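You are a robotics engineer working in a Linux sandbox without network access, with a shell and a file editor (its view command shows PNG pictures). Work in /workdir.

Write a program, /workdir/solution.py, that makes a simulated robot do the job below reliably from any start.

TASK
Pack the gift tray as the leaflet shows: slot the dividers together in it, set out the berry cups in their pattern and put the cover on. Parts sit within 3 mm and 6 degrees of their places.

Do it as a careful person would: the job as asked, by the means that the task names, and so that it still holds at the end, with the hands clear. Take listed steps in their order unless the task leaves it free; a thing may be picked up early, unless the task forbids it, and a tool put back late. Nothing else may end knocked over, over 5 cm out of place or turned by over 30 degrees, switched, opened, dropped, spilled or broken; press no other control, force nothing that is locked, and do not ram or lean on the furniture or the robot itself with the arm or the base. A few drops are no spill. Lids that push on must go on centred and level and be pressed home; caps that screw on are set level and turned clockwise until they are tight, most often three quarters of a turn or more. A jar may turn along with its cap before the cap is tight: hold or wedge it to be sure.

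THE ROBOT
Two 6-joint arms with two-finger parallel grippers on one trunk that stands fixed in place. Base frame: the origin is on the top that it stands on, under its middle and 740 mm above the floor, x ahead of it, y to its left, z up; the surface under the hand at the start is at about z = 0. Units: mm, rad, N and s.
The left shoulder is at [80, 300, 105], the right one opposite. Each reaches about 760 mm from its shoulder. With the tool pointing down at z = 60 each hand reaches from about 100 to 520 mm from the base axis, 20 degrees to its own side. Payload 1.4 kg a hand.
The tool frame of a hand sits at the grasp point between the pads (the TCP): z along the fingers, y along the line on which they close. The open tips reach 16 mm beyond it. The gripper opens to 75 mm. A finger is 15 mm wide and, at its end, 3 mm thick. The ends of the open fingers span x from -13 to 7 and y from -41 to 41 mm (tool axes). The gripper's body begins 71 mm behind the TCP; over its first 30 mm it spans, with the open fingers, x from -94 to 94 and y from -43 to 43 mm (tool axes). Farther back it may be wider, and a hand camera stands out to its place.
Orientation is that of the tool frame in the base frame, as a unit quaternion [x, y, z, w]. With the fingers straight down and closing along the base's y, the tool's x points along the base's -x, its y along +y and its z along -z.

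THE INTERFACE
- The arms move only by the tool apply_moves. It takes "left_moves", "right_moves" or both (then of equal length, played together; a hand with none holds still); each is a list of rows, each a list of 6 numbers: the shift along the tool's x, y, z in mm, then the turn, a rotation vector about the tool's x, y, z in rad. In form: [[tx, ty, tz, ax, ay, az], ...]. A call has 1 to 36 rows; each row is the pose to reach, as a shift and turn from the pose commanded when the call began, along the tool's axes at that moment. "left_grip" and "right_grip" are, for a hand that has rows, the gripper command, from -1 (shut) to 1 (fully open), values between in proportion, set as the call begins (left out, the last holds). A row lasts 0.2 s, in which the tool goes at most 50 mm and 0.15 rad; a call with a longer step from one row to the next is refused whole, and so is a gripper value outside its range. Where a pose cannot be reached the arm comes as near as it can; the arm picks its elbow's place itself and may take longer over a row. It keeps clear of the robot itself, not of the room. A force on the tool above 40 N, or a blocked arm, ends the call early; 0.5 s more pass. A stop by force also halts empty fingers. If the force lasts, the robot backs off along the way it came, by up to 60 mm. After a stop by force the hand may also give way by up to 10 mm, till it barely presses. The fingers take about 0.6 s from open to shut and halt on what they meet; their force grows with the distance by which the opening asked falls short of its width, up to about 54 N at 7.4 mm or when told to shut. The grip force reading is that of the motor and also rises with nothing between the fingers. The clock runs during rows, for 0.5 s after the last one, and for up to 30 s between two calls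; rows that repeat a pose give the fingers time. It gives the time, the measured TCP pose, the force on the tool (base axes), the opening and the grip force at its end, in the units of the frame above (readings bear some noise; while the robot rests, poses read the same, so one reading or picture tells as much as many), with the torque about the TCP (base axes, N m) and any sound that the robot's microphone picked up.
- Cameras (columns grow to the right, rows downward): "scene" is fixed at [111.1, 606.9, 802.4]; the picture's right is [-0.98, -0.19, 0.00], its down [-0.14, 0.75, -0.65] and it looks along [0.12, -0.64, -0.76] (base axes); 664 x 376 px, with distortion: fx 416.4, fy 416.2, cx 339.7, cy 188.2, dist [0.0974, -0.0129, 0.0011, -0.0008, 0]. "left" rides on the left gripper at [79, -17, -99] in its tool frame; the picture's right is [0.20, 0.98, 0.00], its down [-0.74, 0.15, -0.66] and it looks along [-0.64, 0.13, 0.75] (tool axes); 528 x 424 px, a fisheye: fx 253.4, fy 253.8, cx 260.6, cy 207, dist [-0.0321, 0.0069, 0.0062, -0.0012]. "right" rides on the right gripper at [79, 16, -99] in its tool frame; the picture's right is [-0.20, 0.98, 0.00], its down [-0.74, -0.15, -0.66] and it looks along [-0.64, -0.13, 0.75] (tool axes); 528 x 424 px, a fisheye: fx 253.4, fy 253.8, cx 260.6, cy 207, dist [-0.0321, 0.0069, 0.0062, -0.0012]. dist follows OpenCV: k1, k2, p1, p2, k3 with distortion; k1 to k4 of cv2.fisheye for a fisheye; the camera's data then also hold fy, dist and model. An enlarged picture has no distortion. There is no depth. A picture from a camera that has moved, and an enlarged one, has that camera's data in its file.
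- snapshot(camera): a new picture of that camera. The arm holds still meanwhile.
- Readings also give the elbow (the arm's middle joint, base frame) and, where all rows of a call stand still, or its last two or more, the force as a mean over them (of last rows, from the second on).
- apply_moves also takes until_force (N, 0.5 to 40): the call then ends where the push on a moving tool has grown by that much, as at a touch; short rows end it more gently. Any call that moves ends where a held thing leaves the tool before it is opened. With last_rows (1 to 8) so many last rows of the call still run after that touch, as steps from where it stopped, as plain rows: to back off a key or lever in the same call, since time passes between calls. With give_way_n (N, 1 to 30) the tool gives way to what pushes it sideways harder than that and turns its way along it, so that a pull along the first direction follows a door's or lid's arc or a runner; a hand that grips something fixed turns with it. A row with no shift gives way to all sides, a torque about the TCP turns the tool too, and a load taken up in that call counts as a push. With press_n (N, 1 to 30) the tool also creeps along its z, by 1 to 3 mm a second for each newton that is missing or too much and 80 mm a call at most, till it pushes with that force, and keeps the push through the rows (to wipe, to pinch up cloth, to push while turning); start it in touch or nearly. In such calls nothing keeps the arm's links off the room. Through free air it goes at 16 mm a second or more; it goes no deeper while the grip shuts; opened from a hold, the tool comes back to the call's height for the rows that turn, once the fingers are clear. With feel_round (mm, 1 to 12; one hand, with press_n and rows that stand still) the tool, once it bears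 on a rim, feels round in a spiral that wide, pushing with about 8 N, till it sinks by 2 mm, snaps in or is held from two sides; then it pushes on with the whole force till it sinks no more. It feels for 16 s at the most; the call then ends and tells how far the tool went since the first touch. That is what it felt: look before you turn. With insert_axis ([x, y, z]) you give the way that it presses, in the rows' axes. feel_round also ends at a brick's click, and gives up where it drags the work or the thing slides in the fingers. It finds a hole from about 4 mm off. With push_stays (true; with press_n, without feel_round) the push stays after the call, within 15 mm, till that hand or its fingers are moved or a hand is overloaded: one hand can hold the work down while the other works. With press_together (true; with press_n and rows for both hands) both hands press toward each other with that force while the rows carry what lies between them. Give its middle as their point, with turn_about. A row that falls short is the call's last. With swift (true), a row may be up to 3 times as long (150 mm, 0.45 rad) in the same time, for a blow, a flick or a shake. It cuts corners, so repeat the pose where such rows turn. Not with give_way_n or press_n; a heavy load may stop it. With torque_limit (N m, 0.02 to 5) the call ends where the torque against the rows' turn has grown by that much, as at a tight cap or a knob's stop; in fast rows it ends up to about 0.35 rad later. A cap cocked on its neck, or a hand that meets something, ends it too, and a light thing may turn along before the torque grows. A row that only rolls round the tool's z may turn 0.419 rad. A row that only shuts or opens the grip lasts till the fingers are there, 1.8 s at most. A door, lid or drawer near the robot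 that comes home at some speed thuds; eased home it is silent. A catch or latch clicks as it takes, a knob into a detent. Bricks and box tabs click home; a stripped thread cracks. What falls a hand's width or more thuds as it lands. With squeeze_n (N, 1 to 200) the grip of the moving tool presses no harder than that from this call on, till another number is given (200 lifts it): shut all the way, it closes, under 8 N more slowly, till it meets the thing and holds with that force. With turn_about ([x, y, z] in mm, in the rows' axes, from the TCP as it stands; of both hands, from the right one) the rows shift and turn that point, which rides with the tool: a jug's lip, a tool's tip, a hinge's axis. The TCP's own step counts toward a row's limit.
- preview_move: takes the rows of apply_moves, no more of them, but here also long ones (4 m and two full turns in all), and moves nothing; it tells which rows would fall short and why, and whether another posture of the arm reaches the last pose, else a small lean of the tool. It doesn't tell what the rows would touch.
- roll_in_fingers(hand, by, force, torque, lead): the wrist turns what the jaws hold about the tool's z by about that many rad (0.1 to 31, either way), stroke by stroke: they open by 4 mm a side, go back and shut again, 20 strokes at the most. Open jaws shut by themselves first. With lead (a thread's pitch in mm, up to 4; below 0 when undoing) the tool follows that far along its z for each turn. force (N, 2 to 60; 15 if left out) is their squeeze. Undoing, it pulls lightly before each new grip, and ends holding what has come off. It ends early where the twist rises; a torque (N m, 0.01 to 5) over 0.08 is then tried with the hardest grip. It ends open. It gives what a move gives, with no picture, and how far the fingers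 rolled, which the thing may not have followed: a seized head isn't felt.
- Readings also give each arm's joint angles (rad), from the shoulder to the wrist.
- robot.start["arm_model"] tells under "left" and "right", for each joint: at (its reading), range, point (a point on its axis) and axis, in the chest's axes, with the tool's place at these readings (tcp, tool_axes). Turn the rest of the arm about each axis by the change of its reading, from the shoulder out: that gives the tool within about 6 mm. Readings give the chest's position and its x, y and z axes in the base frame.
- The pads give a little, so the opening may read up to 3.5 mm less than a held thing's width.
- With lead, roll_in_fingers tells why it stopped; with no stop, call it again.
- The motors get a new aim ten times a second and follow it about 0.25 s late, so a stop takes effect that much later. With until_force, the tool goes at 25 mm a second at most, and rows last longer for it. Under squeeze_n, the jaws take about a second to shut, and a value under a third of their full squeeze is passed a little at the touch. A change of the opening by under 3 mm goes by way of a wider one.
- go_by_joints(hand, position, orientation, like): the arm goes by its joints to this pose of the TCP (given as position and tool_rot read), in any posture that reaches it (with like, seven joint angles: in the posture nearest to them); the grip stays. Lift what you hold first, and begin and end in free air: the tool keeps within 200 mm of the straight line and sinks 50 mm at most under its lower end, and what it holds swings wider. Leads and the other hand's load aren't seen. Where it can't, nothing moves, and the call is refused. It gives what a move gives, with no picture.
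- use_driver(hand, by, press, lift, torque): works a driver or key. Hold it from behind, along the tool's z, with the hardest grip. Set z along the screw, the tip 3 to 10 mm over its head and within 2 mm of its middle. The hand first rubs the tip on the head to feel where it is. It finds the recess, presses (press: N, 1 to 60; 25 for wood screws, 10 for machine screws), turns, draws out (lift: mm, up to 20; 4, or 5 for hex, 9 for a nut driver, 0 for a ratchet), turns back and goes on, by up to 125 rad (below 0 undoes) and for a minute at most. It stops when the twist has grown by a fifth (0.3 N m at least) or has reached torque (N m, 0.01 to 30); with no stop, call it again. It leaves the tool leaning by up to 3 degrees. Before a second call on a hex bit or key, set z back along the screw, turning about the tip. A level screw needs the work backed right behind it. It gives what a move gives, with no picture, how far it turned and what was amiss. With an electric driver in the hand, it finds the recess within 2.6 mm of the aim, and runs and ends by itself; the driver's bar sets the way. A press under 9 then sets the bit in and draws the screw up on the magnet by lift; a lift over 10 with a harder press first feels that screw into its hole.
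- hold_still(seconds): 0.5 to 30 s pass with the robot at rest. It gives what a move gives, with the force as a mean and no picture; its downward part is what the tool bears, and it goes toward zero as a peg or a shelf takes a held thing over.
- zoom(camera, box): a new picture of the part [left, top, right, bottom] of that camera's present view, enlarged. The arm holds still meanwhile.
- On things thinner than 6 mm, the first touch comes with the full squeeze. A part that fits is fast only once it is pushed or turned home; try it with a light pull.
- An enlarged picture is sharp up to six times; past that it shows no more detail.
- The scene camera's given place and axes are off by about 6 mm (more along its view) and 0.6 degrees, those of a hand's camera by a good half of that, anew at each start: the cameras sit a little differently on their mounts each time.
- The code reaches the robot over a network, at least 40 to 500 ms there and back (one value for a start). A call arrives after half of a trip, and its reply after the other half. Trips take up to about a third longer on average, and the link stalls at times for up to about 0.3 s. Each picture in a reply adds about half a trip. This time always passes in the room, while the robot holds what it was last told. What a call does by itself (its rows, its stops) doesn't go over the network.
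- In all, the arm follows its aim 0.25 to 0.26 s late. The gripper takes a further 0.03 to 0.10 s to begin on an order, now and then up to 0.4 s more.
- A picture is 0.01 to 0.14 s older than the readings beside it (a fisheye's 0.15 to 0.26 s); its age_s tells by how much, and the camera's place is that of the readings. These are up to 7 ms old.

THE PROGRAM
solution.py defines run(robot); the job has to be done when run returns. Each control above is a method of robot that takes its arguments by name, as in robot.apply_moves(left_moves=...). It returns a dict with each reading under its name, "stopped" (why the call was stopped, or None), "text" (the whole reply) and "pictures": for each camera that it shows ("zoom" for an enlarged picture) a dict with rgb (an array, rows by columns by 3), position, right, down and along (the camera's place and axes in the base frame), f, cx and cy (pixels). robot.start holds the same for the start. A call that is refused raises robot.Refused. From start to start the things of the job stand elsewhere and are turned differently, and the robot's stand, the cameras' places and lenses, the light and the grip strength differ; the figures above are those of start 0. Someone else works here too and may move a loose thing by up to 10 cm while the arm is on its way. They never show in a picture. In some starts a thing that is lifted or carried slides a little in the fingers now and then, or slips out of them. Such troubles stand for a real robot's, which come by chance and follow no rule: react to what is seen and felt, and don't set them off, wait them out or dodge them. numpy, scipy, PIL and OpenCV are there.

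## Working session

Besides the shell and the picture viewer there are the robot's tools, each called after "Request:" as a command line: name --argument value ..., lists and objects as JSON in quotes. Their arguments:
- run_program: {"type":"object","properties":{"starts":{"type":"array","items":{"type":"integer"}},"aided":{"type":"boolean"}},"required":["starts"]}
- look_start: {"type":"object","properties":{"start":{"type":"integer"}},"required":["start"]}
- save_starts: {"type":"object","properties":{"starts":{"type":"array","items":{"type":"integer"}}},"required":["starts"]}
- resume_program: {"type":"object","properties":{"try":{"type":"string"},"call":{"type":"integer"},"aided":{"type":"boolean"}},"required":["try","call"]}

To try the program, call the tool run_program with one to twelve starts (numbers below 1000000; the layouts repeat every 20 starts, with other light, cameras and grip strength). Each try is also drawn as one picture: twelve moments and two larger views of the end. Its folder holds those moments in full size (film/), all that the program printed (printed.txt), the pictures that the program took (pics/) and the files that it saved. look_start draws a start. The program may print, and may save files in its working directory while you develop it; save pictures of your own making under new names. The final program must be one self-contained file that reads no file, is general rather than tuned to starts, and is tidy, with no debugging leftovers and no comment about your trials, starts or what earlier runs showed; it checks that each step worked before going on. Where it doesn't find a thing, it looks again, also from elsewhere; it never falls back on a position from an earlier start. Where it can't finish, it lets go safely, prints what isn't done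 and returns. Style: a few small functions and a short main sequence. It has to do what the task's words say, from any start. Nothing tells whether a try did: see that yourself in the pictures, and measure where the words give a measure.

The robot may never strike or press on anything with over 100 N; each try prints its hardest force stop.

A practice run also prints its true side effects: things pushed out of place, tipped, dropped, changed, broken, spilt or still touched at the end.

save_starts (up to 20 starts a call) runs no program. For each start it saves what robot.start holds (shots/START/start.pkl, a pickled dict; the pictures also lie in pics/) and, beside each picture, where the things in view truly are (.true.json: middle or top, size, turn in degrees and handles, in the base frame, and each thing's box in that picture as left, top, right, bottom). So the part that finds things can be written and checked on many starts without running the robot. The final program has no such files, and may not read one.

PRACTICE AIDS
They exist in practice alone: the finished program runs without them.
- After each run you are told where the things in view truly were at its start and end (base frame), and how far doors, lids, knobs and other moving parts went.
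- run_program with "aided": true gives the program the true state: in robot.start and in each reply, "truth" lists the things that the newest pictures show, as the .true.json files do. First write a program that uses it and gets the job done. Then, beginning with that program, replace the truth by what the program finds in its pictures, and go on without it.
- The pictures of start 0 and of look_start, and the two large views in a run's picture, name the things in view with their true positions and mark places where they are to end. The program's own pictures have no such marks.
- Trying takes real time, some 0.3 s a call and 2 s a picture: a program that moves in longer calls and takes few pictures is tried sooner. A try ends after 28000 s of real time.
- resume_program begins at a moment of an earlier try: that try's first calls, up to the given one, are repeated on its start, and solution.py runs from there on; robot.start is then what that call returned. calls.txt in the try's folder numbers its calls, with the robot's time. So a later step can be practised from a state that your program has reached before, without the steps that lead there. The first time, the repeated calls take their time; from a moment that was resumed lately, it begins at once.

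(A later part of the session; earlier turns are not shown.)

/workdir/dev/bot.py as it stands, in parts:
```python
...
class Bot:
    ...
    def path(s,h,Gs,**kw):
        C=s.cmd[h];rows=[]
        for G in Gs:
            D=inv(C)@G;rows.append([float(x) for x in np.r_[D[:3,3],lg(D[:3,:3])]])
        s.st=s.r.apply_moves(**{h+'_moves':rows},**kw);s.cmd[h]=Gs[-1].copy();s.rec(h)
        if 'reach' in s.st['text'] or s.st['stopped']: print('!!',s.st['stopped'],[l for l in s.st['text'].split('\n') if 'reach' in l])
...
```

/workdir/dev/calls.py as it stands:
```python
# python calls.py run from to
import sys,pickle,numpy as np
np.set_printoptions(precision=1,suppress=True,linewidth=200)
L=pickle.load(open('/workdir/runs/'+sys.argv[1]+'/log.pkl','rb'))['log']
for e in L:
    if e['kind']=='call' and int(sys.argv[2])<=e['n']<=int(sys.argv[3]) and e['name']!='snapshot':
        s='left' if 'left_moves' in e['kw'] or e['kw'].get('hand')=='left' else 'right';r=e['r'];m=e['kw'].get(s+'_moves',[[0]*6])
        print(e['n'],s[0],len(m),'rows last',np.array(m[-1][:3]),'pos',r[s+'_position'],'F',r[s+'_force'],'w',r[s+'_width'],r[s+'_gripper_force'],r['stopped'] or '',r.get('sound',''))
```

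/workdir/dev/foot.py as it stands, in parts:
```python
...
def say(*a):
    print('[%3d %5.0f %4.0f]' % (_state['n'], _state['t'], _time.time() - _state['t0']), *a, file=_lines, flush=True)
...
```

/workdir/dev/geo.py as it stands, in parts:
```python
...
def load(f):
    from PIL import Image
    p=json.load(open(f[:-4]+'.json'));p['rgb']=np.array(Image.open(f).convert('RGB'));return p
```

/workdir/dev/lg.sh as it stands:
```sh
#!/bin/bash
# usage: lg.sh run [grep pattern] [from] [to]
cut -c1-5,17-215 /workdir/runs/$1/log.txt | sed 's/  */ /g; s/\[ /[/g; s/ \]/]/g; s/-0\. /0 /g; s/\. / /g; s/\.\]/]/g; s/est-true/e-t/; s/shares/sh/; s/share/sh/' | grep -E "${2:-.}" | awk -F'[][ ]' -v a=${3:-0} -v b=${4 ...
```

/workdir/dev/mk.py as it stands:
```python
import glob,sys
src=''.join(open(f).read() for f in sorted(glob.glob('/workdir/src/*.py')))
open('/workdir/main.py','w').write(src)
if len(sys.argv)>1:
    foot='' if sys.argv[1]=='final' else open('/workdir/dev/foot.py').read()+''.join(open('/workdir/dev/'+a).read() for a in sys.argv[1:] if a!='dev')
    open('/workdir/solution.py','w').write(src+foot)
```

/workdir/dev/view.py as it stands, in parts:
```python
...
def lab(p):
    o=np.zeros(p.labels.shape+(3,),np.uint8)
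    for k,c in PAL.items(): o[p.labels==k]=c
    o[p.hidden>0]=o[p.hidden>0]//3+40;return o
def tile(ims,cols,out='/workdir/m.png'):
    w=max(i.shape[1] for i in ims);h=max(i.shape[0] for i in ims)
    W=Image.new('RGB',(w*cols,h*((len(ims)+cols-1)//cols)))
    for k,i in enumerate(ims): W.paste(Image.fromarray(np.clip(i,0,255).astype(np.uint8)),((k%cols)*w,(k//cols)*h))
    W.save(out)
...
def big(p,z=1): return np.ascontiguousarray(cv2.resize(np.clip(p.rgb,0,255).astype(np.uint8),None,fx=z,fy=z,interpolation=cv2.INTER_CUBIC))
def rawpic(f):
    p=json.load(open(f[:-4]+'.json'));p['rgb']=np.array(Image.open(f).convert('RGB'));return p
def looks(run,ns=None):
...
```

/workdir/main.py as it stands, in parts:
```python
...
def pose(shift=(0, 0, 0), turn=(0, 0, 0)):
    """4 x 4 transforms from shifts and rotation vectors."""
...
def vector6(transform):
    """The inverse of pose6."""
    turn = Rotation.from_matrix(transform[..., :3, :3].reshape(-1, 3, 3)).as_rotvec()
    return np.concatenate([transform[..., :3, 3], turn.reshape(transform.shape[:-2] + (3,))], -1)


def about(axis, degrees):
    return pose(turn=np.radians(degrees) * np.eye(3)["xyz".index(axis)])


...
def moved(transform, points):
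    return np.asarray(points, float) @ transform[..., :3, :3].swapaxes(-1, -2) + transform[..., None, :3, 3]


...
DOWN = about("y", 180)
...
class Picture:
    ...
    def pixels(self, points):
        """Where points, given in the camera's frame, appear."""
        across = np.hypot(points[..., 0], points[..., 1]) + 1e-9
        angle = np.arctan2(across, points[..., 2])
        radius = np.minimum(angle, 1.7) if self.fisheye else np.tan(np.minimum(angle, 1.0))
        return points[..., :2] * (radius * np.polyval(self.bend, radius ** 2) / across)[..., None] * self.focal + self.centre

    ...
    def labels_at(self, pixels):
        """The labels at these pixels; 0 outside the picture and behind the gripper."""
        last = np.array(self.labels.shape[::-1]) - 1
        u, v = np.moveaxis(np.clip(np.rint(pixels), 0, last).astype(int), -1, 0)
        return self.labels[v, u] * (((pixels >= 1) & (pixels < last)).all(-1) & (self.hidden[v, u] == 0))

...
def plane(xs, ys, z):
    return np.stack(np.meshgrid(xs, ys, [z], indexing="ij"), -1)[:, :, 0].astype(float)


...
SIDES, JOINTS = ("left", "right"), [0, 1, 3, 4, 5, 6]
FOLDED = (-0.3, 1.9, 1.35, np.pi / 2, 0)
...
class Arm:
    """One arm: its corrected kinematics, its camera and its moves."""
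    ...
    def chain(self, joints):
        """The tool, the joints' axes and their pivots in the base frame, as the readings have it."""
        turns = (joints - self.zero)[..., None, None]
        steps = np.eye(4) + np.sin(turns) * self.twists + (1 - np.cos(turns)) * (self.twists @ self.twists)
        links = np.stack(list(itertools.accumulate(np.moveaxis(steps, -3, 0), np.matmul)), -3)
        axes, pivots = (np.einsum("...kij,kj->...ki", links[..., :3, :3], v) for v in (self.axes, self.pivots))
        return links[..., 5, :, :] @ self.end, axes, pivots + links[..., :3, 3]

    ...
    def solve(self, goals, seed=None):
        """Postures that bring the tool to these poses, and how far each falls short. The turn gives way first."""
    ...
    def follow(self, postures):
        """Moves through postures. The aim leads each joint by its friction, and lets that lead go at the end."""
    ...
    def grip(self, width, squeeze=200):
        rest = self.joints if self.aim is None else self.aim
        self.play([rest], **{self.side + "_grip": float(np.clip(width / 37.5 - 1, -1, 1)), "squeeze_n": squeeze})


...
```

```bash
cd /workdir; for s in 48 52 58; do echo == $s; dev/lg.sh 023_start$s 'found|FIND|PICK|PUT|HANDOVER|DONE|FAILED|NOT HOME|!!|END' | cut -c1-230 | awk 'NR==1 || /cup|FAILED|END|!!/' | grep -v 'PUT.* 24 ' | tail -32; done
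```

```text
== 48
[354 PICK white cup [-106 -395 24 65 90 -72] 840 goals cost 71 right tilt 33
[358 !! apply_moves None ["right hand out of reach, approached as far as the arm can: row 3 (row 3: the arm would meet the robot's body; short by 6.0 mm and 0.035 rad)"]
[361 !! apply_moves None ["right hand out of reach, approached as far as the arm can: row 1 (row 1: the arm would meet the robot's body; short by 11.0 mm and 0.035 rad)"]
[363 !! apply_moves None ["right hand out of reach, approached as far as the arm can: row 1 (row 1: the arm would meet the robot's body; short by 11.0 mm and 0.035 rad)"]
[365 FAILED the hand does not get to the white cup
[365 PICK white cup [-106 -394 24 65 90 -72] 840 goals cost 71 right tilt 33
[369 !! apply_moves None ["right hand out of reach, approached as far as the arm can: row 3 (row 3: the arm would meet the robot's body; short by 6.0 mm and 0.035 rad)"]
[372 !! apply_moves None ["right hand out of reach, approached as far as the arm can: row 1 (row 1: the arm would meet the robot's body; short by 9.0 mm and 0.035 rad)"]
[374 !! apply_moves None ["right hand out of reach, approached as far as the arm can: row 1 (row 1: the arm would meet the robot's body; short by 11.0 mm and 0.035 rad)"]
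[376 FAILED the hand does not get to the white cup
[376 PICK white cup [-106 -394 24 65 89 -73] 840 goals cost 71 right tilt 33
[380 !! apply_moves None ["right hand out of reach, approached as far as the arm can: row 3 (row 3: the arm would meet the robot's body; short by 6.0 mm and 0.035 rad)"]
[383 !! apply_moves None ["right hand out of reach, approached as far as the arm can: row 1 (row 1: the arm would meet the robot's body; short by 10.0 mm and 0.035 rad)"]
[385 !! apply_moves None ["right hand out of reach, approached as far as the arm can: row 1 (row 1: the arm would meet the robot's body; short by 10.0 mm and 0.035 rad)"]
[387 FAILED the hand does not get to the white cup
[387 PICK white cup [-106 -394 24 65 90 -72] 840 goals cost 71 right tilt 33
[391 !! apply_moves None ["right hand out of reach, approached as far as the arm can: row 3 (row 3: the arm would meet the robot's body; short by 10.0 mm and 0.052 rad)"]
[394 !! apply_moves None ["right hand out of reach, approached as far as the arm can: row 1 (row 1: the arm would meet the robot's body; short by 9.0 mm and 0.035 rad)"]
[396 !! apply_moves None ["right hand out of reach, approached as far as the arm can: row 1 (row 1: the arm would meet the robot's body; short by 11.0 mm and 0.035 rad)"]
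[398 FAILED the hand does not get to the white cup
[398 PICK white cup [-106 -394 24 65 90 -72] 840 goals cost 71 right tilt 33
[402 !! apply_moves None ["right hand out of reach, approached as far as the arm can: row 3 (row 3: the arm would meet the robot's body; short by 7.0 mm and 0.052 rad)"]
[405 !! apply_moves None ["right hand out of reach, approached as far as the arm can: row 1 (row 1: the arm would meet the robot's body; short by 8.0 mm and 0.035 rad)"]
[407 !! apply_moves None ["right hand out of reach, approached as far as the arm can: row 1 (row 1: the arm would meet the robot's body; short by 10.0 mm and 0.035 rad)"]
[409 FAILED the hand does not get to the white cup
[409 PICK white cup [-106 -394 24 65 90 -72] 840 goals cost 71 right tilt 33
[413 !! apply_moves None ["right hand out of reach, approached as far as the arm can: row 3 (row 3: the arm would meet the robot's body; short by 6.0 mm and 0.035 rad)"]
[416 !! apply_moves None ["right hand out of reach, approached as far as the arm can: row 1 (row 1: the arm would meet the robot's body; short by 9.0 mm and 0.035 rad)"]
[418 !! apply_moves None ["right hand out of reach, approached as far as the arm can: row 1 (row 1: the arm would meet the robot's body; short by 9.0 mm and 0.035 rad)"]
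[420 FAILED the hand does not get to the white cup
[420 FAILED the white cup is not in its place
[421 END cpu 48 {'in go_by_joints': 15, 'in apply_moves': 324, 'in snapshot': 106}
== 52
[218 PICK dark cup [-143 145 24 15 -99 -9] 244 goals cost 96 left tilt 18
[222 !! apply_moves None ["left hand out of reach, approached as far as the arm can: row 6 (row 6: the arm would meet the robot's body; short by 4.0 mm and 0.017 rad)"]
[225 !! apply_moves None ["left hand out of reach, approached as far as the arm can: row 1 (row 1: the arm would meet the robot's body; short by 10.0 mm and 0.017 rad)"]
[227 !! apply_moves None ["left hand out of reach, approached as far as the arm can: row 1 (row 1: the arm would meet the robot's body; short by 11.0 mm and 0.017 rad)"]
[229 FAILED the hand does not get to the dark cup
[229 PICK dark cup [-143 145 24 17 -99 -8] 244 goals cost 97 left tilt 18
[233 !! apply_moves None ["left hand out of reach, approached as far as the arm can: row 6 (row 6: the arm would meet the robot's body; short by 5.0 mm and 0.0 rad)"]
[236 !! apply_moves None ["left hand out of reach, approached as far as the arm can: row 1 (row 1: the arm would meet the robot's body; short by 11.0 mm and 0.017 rad)"]
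[238 !! apply_moves None ["left hand out of reach, approached as far as the arm can: row 1 (row 1: the arm would meet the robot's body; short by 12.0 mm and 0.017 rad)"]
[240 FAILED the hand does not get to the dark cup
[240 PICK dark cup [-143 144 24 15 -99 -9] 244 goals cost 96 left tilt 18
[244 !! apply_moves None ["left hand out of reach, approached as far as the arm can: row 6 (row 6: the arm would meet the robot's body; short by 5.0 mm and 0.0 rad)"]
[247 !! apply_moves None ["left hand out of reach, approached as far as the arm can: row 1 (row 1: the arm would meet the robot's body; short by 10.0 mm and 0.035 rad)"]
[249 !! apply_moves None ["left hand out of reach, approached as far as the arm can: row 1 (row 1: the arm would meet the robot's body; short by 11.0 mm and 0.035 rad)"]
[251 FAILED the hand does not get to the dark cup
[251 PICK dark cup [-145 143 24 9 -100 -15] 244 goals cost 97 left tilt 18
[255 !! apply_moves None ["left hand out of reach, approached as far as the arm can: row 6 (row 6: the arm would meet the robot's body; short by 3.0 mm and 0.0 rad)"]
[258 !! apply_moves None ["left hand out of reach, approached as far as the arm can: row 1 (row 1: the arm would meet the robot's body; short by 10.0 mm and 0.035 rad)"]
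[260 !! apply_moves None ["left hand out of reach, approached as far as the arm can: row 1 (row 1: the arm would meet the robot's body; short by 10.0 mm and 0.017 rad)"]
[262 FAILED the hand does not get to the dark cup
[262 PICK dark cup [-143 144 24 15 -99 -9] 244 goals cost 96 left tilt 18
[266 !! apply_moves None ["left hand out of reach, approached as far as the arm can: row 6 (row 6: the arm would meet the robot's body; short by 4.0 mm and 0.017 rad)"]
[269 !! apply_moves None ["left hand out of reach, approached as far as the arm can: row 1 (row 1: the arm would meet the robot's body; short by 11.0 mm and 0.035 rad)"]
[271 !! apply_moves None ["left hand out of reach, approached as far as the arm can: row 1 (row 1: the arm would meet the robot's body; short by 9.0 mm and 0.017 rad)"]
[273 FAILED the hand does not get to the dark cup
[273 PICK dark cup [-144 145 24 20 -98 -5] 242 goals cost 98 left tilt 18
[277 !! apply_moves None ["left hand out of reach, approached as far as the arm can: row 6 (row 6: the arm would meet the robot's body; short by 4.0 mm and 0.0 rad)"]
[280 !! apply_moves None ["left hand out of reach, approached as far as the arm can: row 1 (row 1: the arm would meet the robot's body; short by 10.0 mm and 0.017 rad)"]
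[282 !! apply_moves None ["left hand out of reach, approached as far as the arm can: row 1 (row 1: the arm would meet the robot's body; short by 11.0 mm and 0.017 rad)"]
[284 FAILED the hand does not get to the dark cup
[284 FAILED the dark cup is not in its place
[285 END cpu 71 {'in go_by_joints': 20, 'in apply_moves': 255, 'in snapshot': 83}
== 58
[444 !! apply_moves None ['right hand out of reach, approached as far as the arm can: row 3 (row 3: the arm would meet the other arm; short by 6.0 mm and 0.105 rad)']
[447 !! apply_moves None ['right hand out of reach, approached as far as the arm can: row 1 (row 1: the arm would meet the other arm; short by 4.0 mm and 0.052 rad)']
[450 !! apply_moves None ['right hand out of reach, approached as far as the arm can: row 1 (row 1: the arm would meet the other arm; short by 3.0 mm and 0.052 rad)']
[452 !! apply_moves None ['right hand out of reach, approached as far as the arm can: row 1 (row 1: the arm would meet the other arm; short by 6.0 mm and 0.07 rad)']
[454 !! apply_moves None ['right hand out of reach, approached as far as the arm can: row 1 (row 1: the arm would meet the other arm; short by 13.0 mm and 0.0 rad)']
[454 FAILED the hand does not get to the pink cup
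[454 PICK pink cup [-152 -358 24 126 -4 -103] 840 goals cost 67 right tilt 33
[456 !! apply_moves None ['left hand out of reach, approached as far as the arm can: row 3 (row 3: the arm would meet the other arm; short by 35.0 mm and 0.105 rad)']
[459 !! apply_moves None ['right hand out of reach, approached as far as the arm can: row 3 (row 3: the arm would meet the other arm; short by 7.0 mm and 0.105 rad)']
[462 !! apply_moves None ['right hand out of reach, approached as far as the arm can: row 1 (row 1: the arm would meet the other arm; short by 4.0 mm and 0.052 rad)']
[465 !! apply_moves None ['right hand out of reach, approached as far as the arm can: row 1 (row 1: the arm would meet the other arm; short by 4.0 mm and 0.052 rad)']
[467 !! apply_moves None ['right hand out of reach, approached as far as the arm can: row 1 (row 1: the arm would meet the other arm; short by 4.0 mm and 0.052 rad)']
[469 !! apply_moves None ['right hand out of reach, approached as far as the arm can: row 1 (row 1: the arm would meet the other arm; short by 7.0 mm and 0.017 rad)']
[469 FAILED the hand does not get to the pink cup
[469 PICK pink cup [-152 -358 24 126 -4 -104] 840 goals cost 67 right tilt 33
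[471 !! apply_moves None ['left hand out of reach, approached as far as the arm can: row 3 (row 3: the arm would meet the other arm; short by 25.0 mm and 0.087 rad)']
[474 !! apply_moves None ['right hand out of reach, approached as far as the arm can: row 3 (row 3: the arm would meet the other arm; short by 6.0 mm and 0.105 rad)']
[477 !! apply_moves None ['right hand out of reach, approached as far as the arm can: row 1 (row 1: the arm would meet the other arm; short by 4.0 mm and 0.052 rad)']
[480 !! apply_moves None ['right hand out of reach, approached as far as the arm can: row 1 (row 1: the arm would meet the other arm; short by 6.0 mm and 0.07 rad)']
[482 !! apply_moves None ['right hand out of reach, approached as far as the arm can: row 1 (row 1: the arm would meet the other arm; short by 5.0 mm and 0.07 rad)']
[484 !! apply_moves None ['right hand out of reach, approached as far as the arm can: row 1 (row 1: the arm would meet the other arm; short by 13.0 mm and 0.017 rad)']
[484 FAILED the hand does not get to the pink cup
[484 PICK pink cup [-152 -359 24 127 -6 -104] 840 goals cost 67 right tilt 33
[486 !! apply_moves None ['left hand out of reach, approached as far as the arm can: row 3 (row 3: the arm would meet the other arm; short by 27.0 mm and 0.087 rad)']
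[489 !! apply_moves None ['right hand out of reach, approached as far as the arm can: row 3 (row 3: the arm would meet the other arm; short by 6.0 mm and 0.105 rad)']
[492 !! apply_moves None ['right hand out of reach, approached as far as the arm can: row 1 (row 1: the arm would meet the other arm; short by 5.0 mm and 0.07 rad)']
[495 !! apply_moves None ['right hand out of reach, approached as far as the arm can: row 1 (row 1: the arm would meet the other arm; short by 5.0 mm and 0.07 rad)']
[497 !! apply_moves None ['right hand out of reach, approached as far as the arm can: row 1 (row 1: the arm would meet the other arm; short by 6.0 mm and 0.07 rad)']
[499 !! apply_moves None ['right hand out of reach, approached as far as the arm can: row 1 (row 1: the arm would meet the other arm; short by 13.0 mm and 0.017 rad)']
[499 FAILED the hand does not get to the pink cup
[499 FAILED the pink cup is not in its place
[503 END cpu 63 {'in go_by_joints': 23, 'in apply_moves': 406, 'in snapshot': 124}
```

```bash
cd /workdir; grep -h found runs/023_start54/log.txt | cut -c1-400;  grep -h -E 'THREAD|!!' runs/023_*/log.txt | cut -c17-150 | sort | uniq -c
```

```text
[ 28    63   60] found [('cover', [143, 352], 4), ('dark c', [33, 146], 0), 'white cup LOST', ('pink c', [16, -148], 0), 'white cup LOST', ('pink c', [-3, -283], 100), 'white cup LOST', ('pink c', [122, -387], 100), 'white cup LOST', ('pink c', [164, -210], 100)]
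[ 54   130  100] found [('cover', [143, 352], 4), ('dark c', [33, 146], 0), 'white cup LOST', ('pink c', [16, -148], 0), 'white cup LOST', ('pink c', [-3, -283], 100), 'white cup LOST', ('pink c', [122, -387], 100), 'white cup LOST', ('pink c', [164, -210], 100)]
[ 80   197  148] found [('cover', [143, 352], 4), ('dark c', [33, 146], 0), 'white cup LOST', ('pink c', [16, -148], 0), 'white cup LOST', ('pink c', [-3, -283], 100), 'white cup LOST', ('pink c', [122, -387], 100), 'white cup LOST', ('pink c', [164, -210], 100)]
[106   269  196] found [('cover', [143, 352], 4), ('dark c', [33, 146], 0), 'white cup LOST', ('pink c', [16, -148], 0), 'white cup LOST', ('pink c', [-3, -283], 100), 'white cup LOST', ('pink c', [122, -387], 100), 'white cup LOST', ('pink c', [164, -210], 100)]
[132   337  240] found [('cover', [143, 352], 4), ('dark c', [33, 146], 0), 'white cup LOST', ('pink c', [16, -148], 0), 'white cup LOST', ('pink c', [-3, -283], 100), 'white cup LOST', ('pink c', [122, -387], 100), 'white cup LOST', ('pink c', [164, -210], 100)]
[132   337  240] FAILED the white cup was not found
     23  !! apply_moves None ["left hand out of reach, approached as far as the arm can: row 1 (row 1: the arm would meet the robot's body; sh
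      1  !! apply_moves None ["left hand out of reach, approached as far as the arm can: row 10 (row 10: the arm would meet the robot's body; 
      1  !! apply_moves None ["left hand out of reach, approached as far as the arm can: row 2 (row 2: the arm would meet the robot's body; sh
     11  !! apply_moves None ["left hand out of reach, approached as far as the arm can: row 6 (row 6: the arm would meet the robot's body; sh
     34  !! apply_moves None ["right hand out of reach, approached as far as the arm can: row 1 (row 1: the arm would meet the robot's body; s
     12  !! apply_moves None ["right hand out of reach, approached as far as the arm can: row 3 (row 3: the arm would meet the robot's body; s
      6  !! apply_moves None ["right hand out of reach, approached as far as the arm can: row 7 (row 7: the arm would meet the robot's body; s
      5  !! apply_moves None ['left hand out of reach, approached as far as the arm can: row 3 (row 3: the arm would meet the other arm; short
      1  !! apply_moves None ['left hand out of reach, approached as far as the arm can: row 7 (row 7: the arm would meet the other arm; short
     22  !! apply_moves None ['right hand out of reach, approached as far as the arm can: row 1 (row 1: the arm would meet the other arm; shor
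      1  !! apply_moves None ['right hand out of reach, approached as far as the arm can: row 16 (row 16: the arm would meet the other arm; sh
      2  !! apply_moves None ['right hand out of reach, approached as far as the arm can: row 2 (row 2: the arm would meet the other arm; shor
      5  !! apply_moves None ['right hand out of reach, approached as far as the arm can: row 3 (row 3: the arm would meet the other arm; shor
      1  !! apply_moves stopped in row 1 (left hand): the force on the tool passed its limit at 40 N (the readings are from after the stop); t
      2  !! apply_moves stopped in row 8 (left hand): the held thing left the tool; the commanded pose is now the measured one []
      1  !! apply_moves stopped in row 9 (left hand): the held thing left the tool; the commanded pose is now the measured one []
     35  THREAD True looks 1
      1  THREAD True looks 4
```

```bash
cd /workdir/dev; cat > t40.py <<'E'
from view import *
run='023_start54';P=looks(run,range(0,29))
print([(p.n,p.e['side'],p.e['cast'][:2]/p.e['cast'][2]) for p in P])
ims=[]
for p in [P[3],P[5],P[8]]: ims+=[big(p)]
for p in [P[3],P[5],P[8]]: ims+=[lab(p)]
tile(ims,3)
E
python t40.py
```

```text
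[(5, 'left', array([-0. ,  0.1])), (7, 'left', array([-0. ,  0.1])), (9, 'left', array([-0. ,  0.1])), (11, 'left', array([-0. ,  0.1])), (13, 'left', array([-0. ,  0.1])), (15, 'left', array([-0. ,  0.1])), (17, 'left', array([-0. ,  0.1])), (20, 'right', array([0., 0.])), (22, 'right', array([0., 0.])), (24, 'right', array([0., 0.])), (26, 'right', array([0., 0.])), (28, 'right', array([0., 0.]))]
```

View /workdir/m.png

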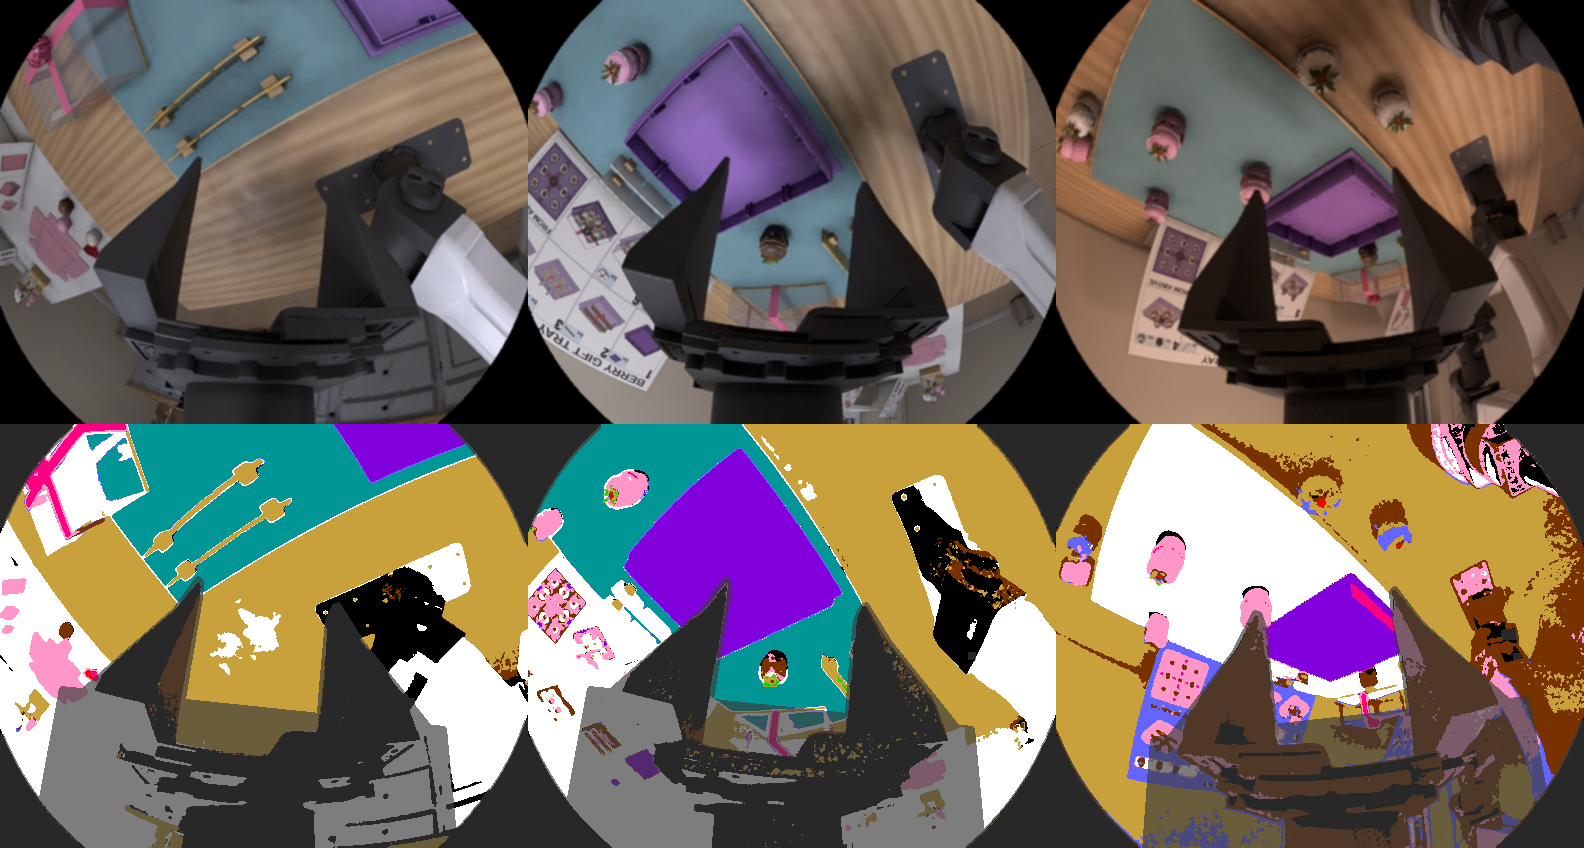

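```bash
cd /workdir/dev; cat > t43.py <<'E'
# colour casts: geometry-based mat colour against percentile rule
from view import *
def chroma(rgb):
    rgb=cv2.GaussianBlur(rgb.astype(np.float32),(0,0),0.6);l=np.log(rgb+4);return l[...,0]-l[...,1],l[...,2]-l[...,1],rgb.mean(2)
def rule(red,blue,light):
    ok=(light>45)&(abs(blue)<0.3);low=np.percentile(red[ok],5);m=ok&(red<low+0.1)
    return np.median(red[m]),np.median(blue[m]),m.mean()
G=plane(range(-100,200,8),range(-350,350,8),12).reshape(-1,3);G=G[abs(G[:,:2]).max(1)>115]
seen=set();rows=[]
for run in sorted(glob.glob('/workdir/runs/0[12]*_*'),reverse=True):
    s=run.split('start')[1]
    if s in seen or int(os.path.basename(run)[:3])<16 or not os.path.exists(run+'/log.pkl'): continue
    seen.add(s);P=looks(run,range(0,29));out=[s]
    for side in SIDES:
        Q=[p for p in P if p.e['side']==side];g=[]
        for p in Q:
            r,b,l=chroma(p.rgb);uv=p.pixels(moved(inv(p.camera),G));k=p.labels_at(uv)>0;u,v=np.rint(uv[k]).astype(int).T;g+=list(zip(r[v,u],b[v,u],l[v,u]))
        g=np.median(g,0);e=np.array([rule(*chroma(p.rgb)) for p in Q])
        out.append('%s mat %5.2f %5.2f L%3.0f first %5.2f %5.2f worst %4.2f'%(side[0],*g,*(e[0,:2]-g[:2]),abs(e[:,:2]-g[:2]).max()))
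    out.append('scene %5.2f %5.2f %4.2f'%rule(*chroma(rawpic(run+'/pics/000_scene.png')['rgb'])) if os.path.exists(run+'/pics/000_scene.png') else '')
    print(*out)
E
python t43.py
```

```text
58 l mat -0.13 -0.10 L125 first -0.01  0.01 worst 0.15 r mat -0.14 -0.08 L125 first -0.00  0.01 worst 0.01 scene -0.18 -0.06 0.05
56 l mat -0.20  0.01 L116 first -0.01  0.00 worst 0.22 r mat -0.22  0.01 L102 first -0.00  0.01 worst 0.01 scene -0.22  0.01 0.07
55 l mat -0.18 -0.01 L141 first -0.00  0.00 worst 0.17 r mat -0.19  0.02 L132 first -0.00  0.00 worst 0.01 scene -0.20  0.00 0.06
54 l mat -0.24  0.10 L114 first  0.00  0.00 worst 0.15 r mat -0.07 -0.05 L109 first -0.00  0.00 worst 0.01 scene -0.12  0.03 0.08
52 l mat -0.23 -0.01 L120 first -0.01  0.00 worst 0.17 r mat -0.20 -0.02 L116 first  0.00  0.00 worst 0.01 scene -0.14 -0.02 0.08
51 l mat -0.19 -0.03 L124 first -0.01  0.00 worst 0.18 r mat -0.18 -0.03 L128 first -0.00  0.01 worst 0.01 scene  0.14 -0.14 0.76
48 l mat -0.19 -0.01 L135 first -0.00  0.00 worst 0.24 r mat -0.15 -0.05 L125 first -0.00  0.00 worst 0.01 scene -0.19 -0.02 0.06
44 l mat -0.23 -0.03 L112 first -0.02  0.01 worst 0.07 r mat -0.18 -0.07 L121 first  0.01  0.00 worst 0.01 scene -0.22  0.01 0.06
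42 l mat -0.19 -0.05 L140 first -0.01  0.00 worst 0.27 r mat -0.22 -0.03 L130 first -0.00  0.00 worst 0.01 scene -0.24 -0.02 0.08
40 l mat -0.00 -0.08 L121 first -0.09  0.00 worst 0.09 r mat -0.15 -0.04 L109 first -0.01  0.01 worst 0.02 scene -0.20 -0.02 0.05
34 l mat -0.19 -0.05 L123 first -0.00  0.00 worst 0.18 r mat -0.22 -0.03 L109 first -0.00  0.00 worst 0.01 scene -0.19 -0.05 0.05
33 l mat -0.17 -0.01 L145 first -0.03  0.00 worst 0.05 r mat -0.21 -0.02 L140 first -0.01  0.00 worst 0.01 scene -0.23  0.04 0.09
31 l mat -0.17  0.00 L141 first -0.02  0.01 worst 0.18 r mat -0.17  0.02 L112 first -0.01  0.01 worst 0.02 scene  0.08 -0.12 0.78
27 l mat -0.17 -0.04 L112 first -0.00  0.00 worst 0.14 r mat -0.21 -0.02 L104 first -0.00  0.00 worst 0.01 scene -0.18 -0.06 0.08
25 l mat -0.18 -0.04 L121 first -0.05  0.01 worst 0.05 r mat -0.20 -0.05 L108 first -0.00  0.01 worst 0.01 scene -0.16 -0.08 0.04
24 l mat -0.18 -0.01 L 96 first -0.02  0.00 worst 0.17 r mat -0.23  0.03 L 96 first  0.01  0.00 worst 0.01 scene  0.10 -0.16 0.75
22 l mat -0.24 -0.00 L113 first -0.01  0.00 worst 0.31 r mat -0.17 -0.06 L103 first -0.00  0.00 worst 0.01 scene -0.23  0.01 0.07
21 l mat -0.22  0.05 L121 first -0.01  0.00 worst 0.16 r mat -0.27  0.09 L116 first -0.01  0.00 worst 0.01 scene -0.26  0.08 0.07
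26 l mat -0.21  0.02 L129 first -0.04 -0.00 worst 0.06 r mat -0.25  0.03 L113 first -0.01  0.00 worst 0.01 scene -0.22  0.01 0.06
9 l mat -0.23 -0.00 L120 first -0.01  0.01 worst 0.01 r mat -0.24 -0.00 L112 first -0.01  0.01 worst 0.01 scene -0.17 -0.02 0.07
4 l mat -0.18 -0.02 L103 first -0.04  0.00 worst 0.04 r mat -0.19 -0.03 L106 first -0.01  0.00 worst 0.01 scene  0.11 -0.14 0.52
3 l mat -0.18 -0.02 L132 first -0.04  0.00 worst 0.04 r mat -0.23 -0.00 L109 first -0.00  0.00 worst 0.01 scene -0.22 -0.01 0.06
20 l mat -0.10  0.02 L112 first -0.14  0.00 worst 0.14 r mat -0.24  0.01 L109 first -0.01  0.01 worst 0.02 scene -0.08  0.03 0.15
2 l mat -0.24  0.02 L109 first -0.01  0.01 worst 0.02 r mat -0.24 -0.01 L103 first -0.00  0.01 worst 0.01 scene -0.24  0.01 0.07
17 l mat -0.21 -0.03 L131 first -0.01  0.00 worst 0.02 r mat -0.25 -0.02 L130 first -0.01  0.01 worst 0.01 scene -0.15 -0.07 0.05
16 l mat -0.19 -0.03 L118 first -0.03  0.00 worst 0.03 r mat -0.20 -0.03 L109 first -0.01  0.01 worst 0.01 scene -0.20 -0.04 0.05
13 l mat -0.13 -0.01 L124 first -0.11  0.01 worst 0.11 r mat -0.26  0.04 L120 first -0.01  0.01 worst 0.01 scene -0.25  0.02 0.06
12 l mat -0.21 -0.00 L102 first -0.07  0.00 worst 0.07 r mat -0.23  0.00 L 99 first -0.01  0.01 worst 0.01 scene -0.25  0.01 0.04
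10 l mat -0.17 -0.02 L113 first -0.01  0.01 worst 0.01 r mat -0.32  0.06 L108 first -0.00  0.01 worst 0.01 scene -0.17 -0.02 0.05
5 l mat -0.08  0.00 L121 first -0.13  0.00 worst 0.13 r mat -0.23  0.02 L109 first -0.01  0.01 worst 0.01 scene -0.23  0.01 0.05
1 l mat -0.16  0.02 L146 first -0.04 -0.00 worst 0.10 r mat -0.12 -0.05 L123 first  0.00  0.00 worst 0.01 scene  0.07 -0.11 0.70
```

```bash
cd /workdir; dev/lg.sh 023_start58 'PICK|PUT|DONE|FAILED|!!' | cut -c1-200 | awk '/!!/{c++} c<6' | tail -12; cat > dev/t44.py <<'E'
import pickle,sys,numpy as np
np.set_printoptions(linewidth=200,precision=2,suppress=True)
L=pickle.load(open('/workdir/runs/'+sys.argv[1]+'/log.pkl','rb'))['log']
for e in L:
    if e['kind']=='call' and int(sys.argv[2])<=e['n']<=int(sys.argv[3]) and e['name']!='snapshot':
        r=e['r'];print(e['n'],e['name'][:5],[k[0] for k in e['kw'] if 'moves' in k],*[(s[0],np.round(r[s+'_position']).astype(int).tolist(),np.round(np.array(r[s+'_joint angles'])[[0,1,3,4,5,6]],2).tolist()) for s in ('left','right')])
E
python dev/t44.py 023_start58 395 416;  grep -h -E '!!' runs/023_start{40,42,44,51,55,56}/log.txt | cut -c1-170 | head -50
```

```text
[315 PUT pink cup 24 left tilt 10
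[323 PICK pink cup [54 58 17 0 0 -45] 24 goals cost 22 left tilt 10
[334 PUT pink cup 24 left tilt 10
[346 DONE pink cup [57 57] 0.33
[346 PICK pink cup [-151 -359 24 133 11 -112] 840 goals cost 66 right tilt 33
[351 !! apply_moves None ["right hand out of reach, approached as far as the arm can: row 7 (row 7: the arm would meet the robot's body; short by 8.0 mm and 0.017 rad)"]
[354 !! apply_moves None ["right hand out of reach, approached as far as the arm can: row 1 (row 1: the arm would meet the robot's body; short by 10.0 mm and 0.017 rad)"]
[356 !! apply_moves None ["right hand out of reach, approached as far as the arm can: row 1 (row 1: the arm would meet the robot's body; short by 11.0 mm and 0.017 rad)"]
[358 FAILED the hand does not get to the pink cup
[358 PICK pink cup [-151 -359 24 127 -5 -104] 840 goals cost 66 right tilt 33
[362 !! apply_moves None ["right hand out of reach, approached as far as the arm can: row 7 (row 7: the arm would meet the robot's body; short by 8.0 mm and 0.017 rad)"]
[365 !! apply_moves None ["right hand out of reach, approached as far as the arm can: row 1 (row 1: the arm would meet the robot's body; short by 9.0 mm and 0.017 rad)"]
395 apply ['r'] ('l', [179, 449, 166], [-0.9, -0.3, 1.9, 1.35, 1.57, 0.0]) ('r', [110, -183, 66], [2.05, -0.19, 2.48, 1.31, 1.95, -1.08])
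397 go_by [] ('l', [179, 449, 166], [-0.9, -0.3, 1.9, 1.35, 1.57, 0.0]) ('r', [110, -183, 66], [2.05, -0.19, 2.48, 1.31, 1.95, -1.08])
398 apply ['r'] ('l', [179, 449, 166], [-0.9, -0.3, 1.9, 1.35, 1.57, 0.0]) ('r', [110, -183, 66], [2.05, -0.19, 2.48, 1.31, 1.95, -1.08])
399 go_by [] ('l', [179, 449, 166], [-0.9, -0.3, 1.9, 1.35, 1.57, 0.0]) ('r', [110, -183, 66], [2.05, -0.19, 2.48, 1.31, 1.95, -1.08])
400 apply ['r'] ('l', [179, 449, 166], [-0.9, -0.3, 1.9, 1.35, 1.57, 0.0]) ('r', [110, -183, 66], [2.05, -0.19, 2.48, 1.31, 1.95, -1.08])
401 go_by [] ('l', [179, 449, 166], [-0.9, -0.3, 1.9, 1.35, 1.57, 0.0]) ('r', [110, -183, 66], [2.05, -0.19, 2.48, 1.31, 1.95, -1.08])
402 apply ['r'] ('l', [179, 449, 166], [-0.9, -0.3, 1.9, 1.35, 1.57, 0.0]) ('r', [111, -172, 112], [2.02, -0.26, 2.32, 1.49, 1.97, -1.11])
403 apply ['r'] ('l', [179, 449, 166], [-0.9, -0.3, 1.9, 1.35, 1.57, 0.0]) ('r', [253, -300, 164], [0.0, -0.29, 1.9, 1.35, 1.57, -0.0])
404 go_by [] ('l', [179, 449, 166], [-0.9, -0.3, 1.9, 1.35, 1.57, 0.0]) ('r', [253, -300, 164], [0.0, -0.29, 1.9, 1.35, 1.57, -0.0])
405 apply ['l'] ('l', [179, 449, 166], [-0.9, -0.3, 1.9, 1.35, 1.57, 0.0]) ('r', [253, -300, 164], [0.0, -0.29, 1.9, 1.35, 1.57, -0.0])
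406 apply ['l'] ('l', [129, -154, 136], [1.69, 0.66, 1.08, 1.28, 2.13, -1.26]) ('r', [253, -300, 164], [0.0, -0.29, 1.9, 1.35, 1.57, -0.0])
407 apply ['l'] ('l', [97, -162, 128], [1.77, 0.69, 1.09, 1.27, 2.15, -1.3]) ('r', [253, -300, 164], [0.0, -0.29, 1.9, 1.35, 1.57, -0.0])
409 apply ['l'] ('l', [97, -181, 73], [1.76, 0.82, 1.08, 1.16, 2.16, -1.24]) ('r', [253, -300, 164], [0.0, -0.29, 1.9, 1.35, 1.57, -0.0])
411 apply ['l'] ('l', [129, -168, 228], [1.7, 0.7, 0.69, 1.5, 2.17, -1.33]) ('r', [253, -300, 164], [0.0, -0.29, 1.9, 1.35, 1.57, -0.0])
412 go_by [] ('l', [129, -168, 228], [1.7, 0.7, 0.69, 1.5, 2.17, -1.33]) ('r', [253, -300, 164], [0.0, -0.29, 1.9, 1.35, 1.57, -0.0])
413 apply ['r'] ('l', [129, -168, 228], [1.7, 0.7, 0.69, 1.5, 2.17, -1.33]) ('r', [253, -300, 164], [0.0, -0.29, 1.9, 1.35, 1.57, -0.0])
414 apply ['r'] ('l', [119, -168, 222], [1.71, 0.7, 0.69, 1.51, 2.13, -1.31]) ('r', [195, -222, 150], [0.96, -0.4, 2.08, 1.4, 1.83, -0.56])
416 go_by [] ('l', [119, -168, 222], [1.71, 0.7, 0.69, 1.51, 2.13, -1.31]) ('r', [197, -221, 150], [0.96, -0.4, 2.08, 1.4, 1.84, -0.56])
[ 37    91   75] !! apply_moves stopped in row 1 (left hand): the force on the tool passed its limit at 40 N (the readings are from after the stop); the commanded pose is
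[363   778  558] !! apply_moves stopped in row 8 (left hand): the held thing left the tool; the commanded pose is now the measured one []
[184   324  270] !! apply_moves stopped in row 9 (left hand): the held thing left the tool; the commanded pose is now the measured one []
[293   561  439] !! apply_moves None ["left hand out of reach, approached as far as the arm can: row 1 (row 1: the arm would meet the robot's body; short by 5.0 mm and 0.
[406   677  533] !! apply_moves None ["left hand out of reach, approached as far as the arm can: row 10 (row 10: the arm would meet the robot's body; short by 4.0 mm and 
[408   678  535] !! apply_moves None ["left hand out of reach, approached as far as the arm can: row 2 (row 2: the arm would meet the robot's body; short by 3.0 mm and 0.
[401   729  544] !! apply_moves stopped in row 8 (left hand): the held thing left the tool; the commanded pose is now the measured one []
```

```bash
cd /workdir; dev/lg.sh 023_start58 '.' 403 416 | cut -c1-200; dev/lg.sh 023_start40 '.' 28 50 | cut -c1-220; python dev/calls.py 023_start40 30 40; python - <<'E'
import pickle,numpy as np
np.set_printoptions(precision=3,suppress=True)
s=pickle.load(open('/workdir/runs/023_start58/log.pkl','rb'))['start']
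for k,v in s['arm_model']['left'].items(): print(k,np.array(v).tolist())
E
```

```text
[408 look l sh 0.99 0.00 jump [-1.76 0 -0.89 0.16 0.06 -0.25] at [-194 -337 118] tray [-0.56 0.25 0.32] 
[408 measure pink cup True sh 0.00 score 0.84 [-151.45 -359.4 23.65 126.51 -5.18 -103.91] e-t [-0.68 -1.81 0.36] tilt 100 yaw 101.0
[410 look l sh 1.00 0.00 jump [0.36 0.16 0.29 0.08 0 -0.04] at [-193 -354 63] tray [-0.56 0.25 0.32] 
[410 measure pink cup True sh 0.00 score 0.90 [-151.26 -359.22 23.65 126.49 -5.08 -103.84] e-t [-0.48 -1.67 0.36] tilt 100 yaw 101.0
[410 FAILED something is in the way of the pink cup
[410 PICK pink cup [-151 -359 24 126 -5 -104] 840 goals cost 67 right tilt 33
[411 !! apply_moves None ['left hand out of reach, approached as far as the arm can: row 7 (row 7: the arm would meet the other arm; short by 5.0 mm and 0.017 rad)']
[414 !! apply_moves None ['right hand out of reach, approached as far as the arm can: row 16 (row 16: the arm would meet the other arm; short by 3.0 mm and 0.07 rad)']
[415 look r sh 0.86 0.75 jump [0.44 -0.21 0 0.03 -0.05 -0.19] at [-96 -393 156] tray [-0.56 0.28 0.31] e-t [-0.56 0.25 -0.49]
[415 measure pink cup True sh 0.00 score 0.88 [-151.68 -358.64 23.63 126.9 -6.49 -104.51] e-t [-0.99 -0.55 0.35] tilt 100 yaw 101.0
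[28 look r sh 0.49 0.75 jump [-0.88 -1.07 -0.66 -0.02 0.2 -0.2] at [145 -384 161] tray [-0.07 -1.09 -0.09] 
[28 measure cover True sh 0.80 [107.34 251.88 12.52 0.4 0.33 0.85] e-t [-2.4 -3.43 0.52] tilt 0 yaw -90.0
[28 found [('cover', [107, 252], 1), ('dark c', [194, -280], 100), ('white ', [130, -148], 0), ('pink c', [-134, -208], 0), ('white ', [-152, -50], 0), ('pink c', [20, -165], 0), ('white ', [-101, -376]
[28 PICK gold divider [-30 255 12 0 0 90] 2 goals cost 17 left tilt 11
[32 look l sh 0.61 0.58 jump [0.18 0.83 -0.37 -0.08 0.08 0.03] at [-30 267 122] tray [-0.37 -0.37 -0.15] e-t [-0.07 -1.09 -0.5]
[32 measure gold divider True sh 0.58 [-29.43 254.92 12.02 0.1 -0.03 -89.85] e-t [0.55 -0.1 0.02] tilt 0 yaw -90.0
[32 measure cover True sh 0.85 [108.59 256.95 13.41 0.2 0.07 0.12] e-t [-1.35 1.79 1.41] tilt 0 yaw -90.0
[34 look l sh 0.57 0.56 jump [-0.06 0.07 -0.12 -0.02 -0.02 0.15] at [-30 265 73] tray [-0.47 -0.11 -0.14] e-t [-0.37 -0.37 -0.5]
[34 measure gold divider True sh 0.81 [-29.75 254.92 12.08 -0.01 0.23 -90.03] e-t [0.29 -0.12 0.08] tilt 0 yaw -90.0
[34 measure cover True sh 0.80 [108.17 257.22 12.93 0.13 0.02 0.16] e-t [-1.81 2.11 0.93] tilt 0 yaw -90.0
[37 !! apply_moves stopped in row 1 (left hand): the force on the tool passed its limit at 40 N (the readings are from after the stop); the commanded pose is now the measured one []
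[40 look l sh 0.54 0.64 jump [-1.13 0.08 -0.62 0.03 0.24 -0.03] at [-30 266 80] tray [-0.23 0.12 -0.07] e-t [-0.47 -0.11 -0.5]
[40 inhand sh [0.87] w 2.0 [3.95 0.06 -32.4 -0.1 11.34 -0.04] place [-29.95 255.56 49.05 0.51 0.32 -89.92] e-t [0.03 0.43 0.05] tilt 1 yaw -90.0
[40 PUT gold divider 2 left tilt 11
[45 look l sh 0.35 0.72 jump [-0.5 0.68 -0.85 0.29 -0.16 0.07] at [28 10 78] tray [0.11 -0.25 0.03] e-t [-0.23 0.12 -0.5]
[45 inhand sh [0.98] w 2.0 [3.95 0.06 -31.95 -0.14 11.17 0.04] place [27.71 0.51 47.68 0.11 0.13 -89.77] e-t [-0.28 0.47 -0.32] tilt 1 yaw -90.0
[49 look l sh 0.39 0.74 jump [-0.16 -0.61 -0.01 -0.06 -0.16 0] at [28 9 80] tray [0.08 -0.09 0.06] e-t [0.11 -0.25 -0.5]
[49 inhand sh [0.96] w 2.0 [4.2 0.04 -31.69 -0.18 10.82 0.03] place [28.11 -1.1 49.99 -0.43 -0.48 -90.3] e-t [0.1 0.05 -0.02] tilt 1 yaw -90.0
30 l 1 rows last [-0. -0.  0.] pos [178.2, 450.2, 165.3] F [-0.4, 0.5, -0.6] w 14.5 0.1  
31 l 23 rows last [ 115.5 -190.8   22.3] pos [260.2, 246.5, 119.4] F [-0.4, 0.9, -1.1] w 14.5 0.1  
33 l 7 rows last [ 7.7  2.  49.2] pos [261.0, 244.8, 70.7] F [1.0, 0.1, -0.2] w 14.5 0.0  
35 l 4 rows last [ 2.4  0.4 13.9] pos [261.2, 245.3, 56.1] F [1.8, 0.0, 0.8] w 14.5 0.2  
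36 l 4 rows last [ 2.5  0.4 16.4] pos [260.1, 245.0, 39.4] F [0.6, 1.0, 0.4] w 14.5 0.0  
37 l 1 rows last [ 0. -0.  0.] pos [261.5, 245.1, 41.9] F [0.6, -0.8, 0.9] w 1.9 4.3 stopped in row 1 (left hand): the force on the tool passed its limit at 40 N (the readings are from after the stop); the commanded pose is now the measured one 
38 l 1 rows last [0 0 0] pos [261.5, 245.4, 41.9] F [1.0, -0.5, -0.2] w 2.0 4.7  
39 l 6 rows last [ -7.   -1.2 -35.7] pos [260.7, 245.3, 77.7] F [-0.3, 0.2, 0.4] w 2.0 5.4  
at [0.00977, 0.44296, 0.0, 1.31633, 1.39993, 1.56329, 0.01047]
range [[-2.58309, 3.01942], [-1.53589, 2.05949], [0.0, 0.0], [0.03491, 3.05433], [-1.53589, 1.53589], [0.03491, 3.10669], [-2.05949, 2.05949]]
point [[60.0, 300.0, -40.9], [80.0, 299.8, 0.0], [80.0, 299.8, 0.0], [193.1, 298.7, 238.6], [445.0, 296.2, 251.6], [483.2, 295.8, 176.9], [443.1, 296.0, 142.3]]
axis [[0.0, 0.0, -1.0], [0.0098, 1.0, 0.0], [0.0, 0.0, 0.0], [0.0098, 1.0, 0.0], [0.0098, 1.0, 0.0], [0.9998, -0.0098, -0.0176], [0.0177, 0.0073, 0.9998]]
slides [False, False, False, False, False, False, False]
tcp [396.8, 295.0, 12.1]
tool_axes [[-0.9998, -0.0007, 0.0177], [-0.0008, 1.0, -0.0073], [-0.0177, -0.0073, -0.9998]]
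```

```bash
cd /workdir/dev; cat > x3.py <<'E'
# experiment: where does the robot's own guard stop the arm?
def trial(robot):
    rng = np.random.RandomState(int(abs(robot.start['left_position'][0] * 100 + robot.start['right_position'][2] * 1e4)) % 99991)
    l, r = Arm(robot, 'left', np.eye(4)), Arm(robot, 'right', np.eye(4)); l.partner, r.partner = r, l
    r.follow([np.array([-0.9, *FOLDED])]); l.follow([np.array([0.0, *FOLDED])])
    out = []
    for width in (58, 14):
        l.grip(width)
        n = 0
        while n < (330 if width > 20 else 120):
            if rng.rand() < 0.7:
                a = rng.uniform(-2.2, 2.2); way = np.array([np.cos(a), np.sin(a), 0]); z = rng.uniform(15, 110)
                ends = [(60, 300, z) + way * d for d in (210, 50)]
            else:
                a = rng.uniform(-1.0, 1.6); way = np.array([np.cos(a), np.sin(a), 0]); z = rng.uniform(15, 170)
                ends = [(0, 0, z) + way * d for d in (260, 50)] if rng.rand() < 0.5 else [(x, y, z) for y in [rng.uniform(-260, -50)] for x in (260, 40)]
            R = about('z', rng.uniform(0, 360)) @ DOWN @ about('y', rng.uniform(-50, 40))
            goals = pose(np.linspace(*ends, 32)) @ R
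            q, short = l.solve(goals)
            k = np.argmax(np.r_[short, 9] > 0.5)
            if k < 10 or abs(np.diff(q[:k], axis=0)).max() > 0.3: continue
            way = np.vstack([np.linspace(l.aim, q[0], 5)[1:-1], q[:k]])
            try: rep = robot._r.preview_move(left_moves=vector6(inv(l.chain(l.aim)[0]) @ l.chain(way)[0]).tolist())
            except robot.Refused as e: say(e); continue
            out.append(dict(way=way, width=width, text=rep['text'])); n += 1
    _pickle.dump(out, open('guard.pkl', 'wb'))
E
python mk.py dev x3.py
```

```text
(no output)
```

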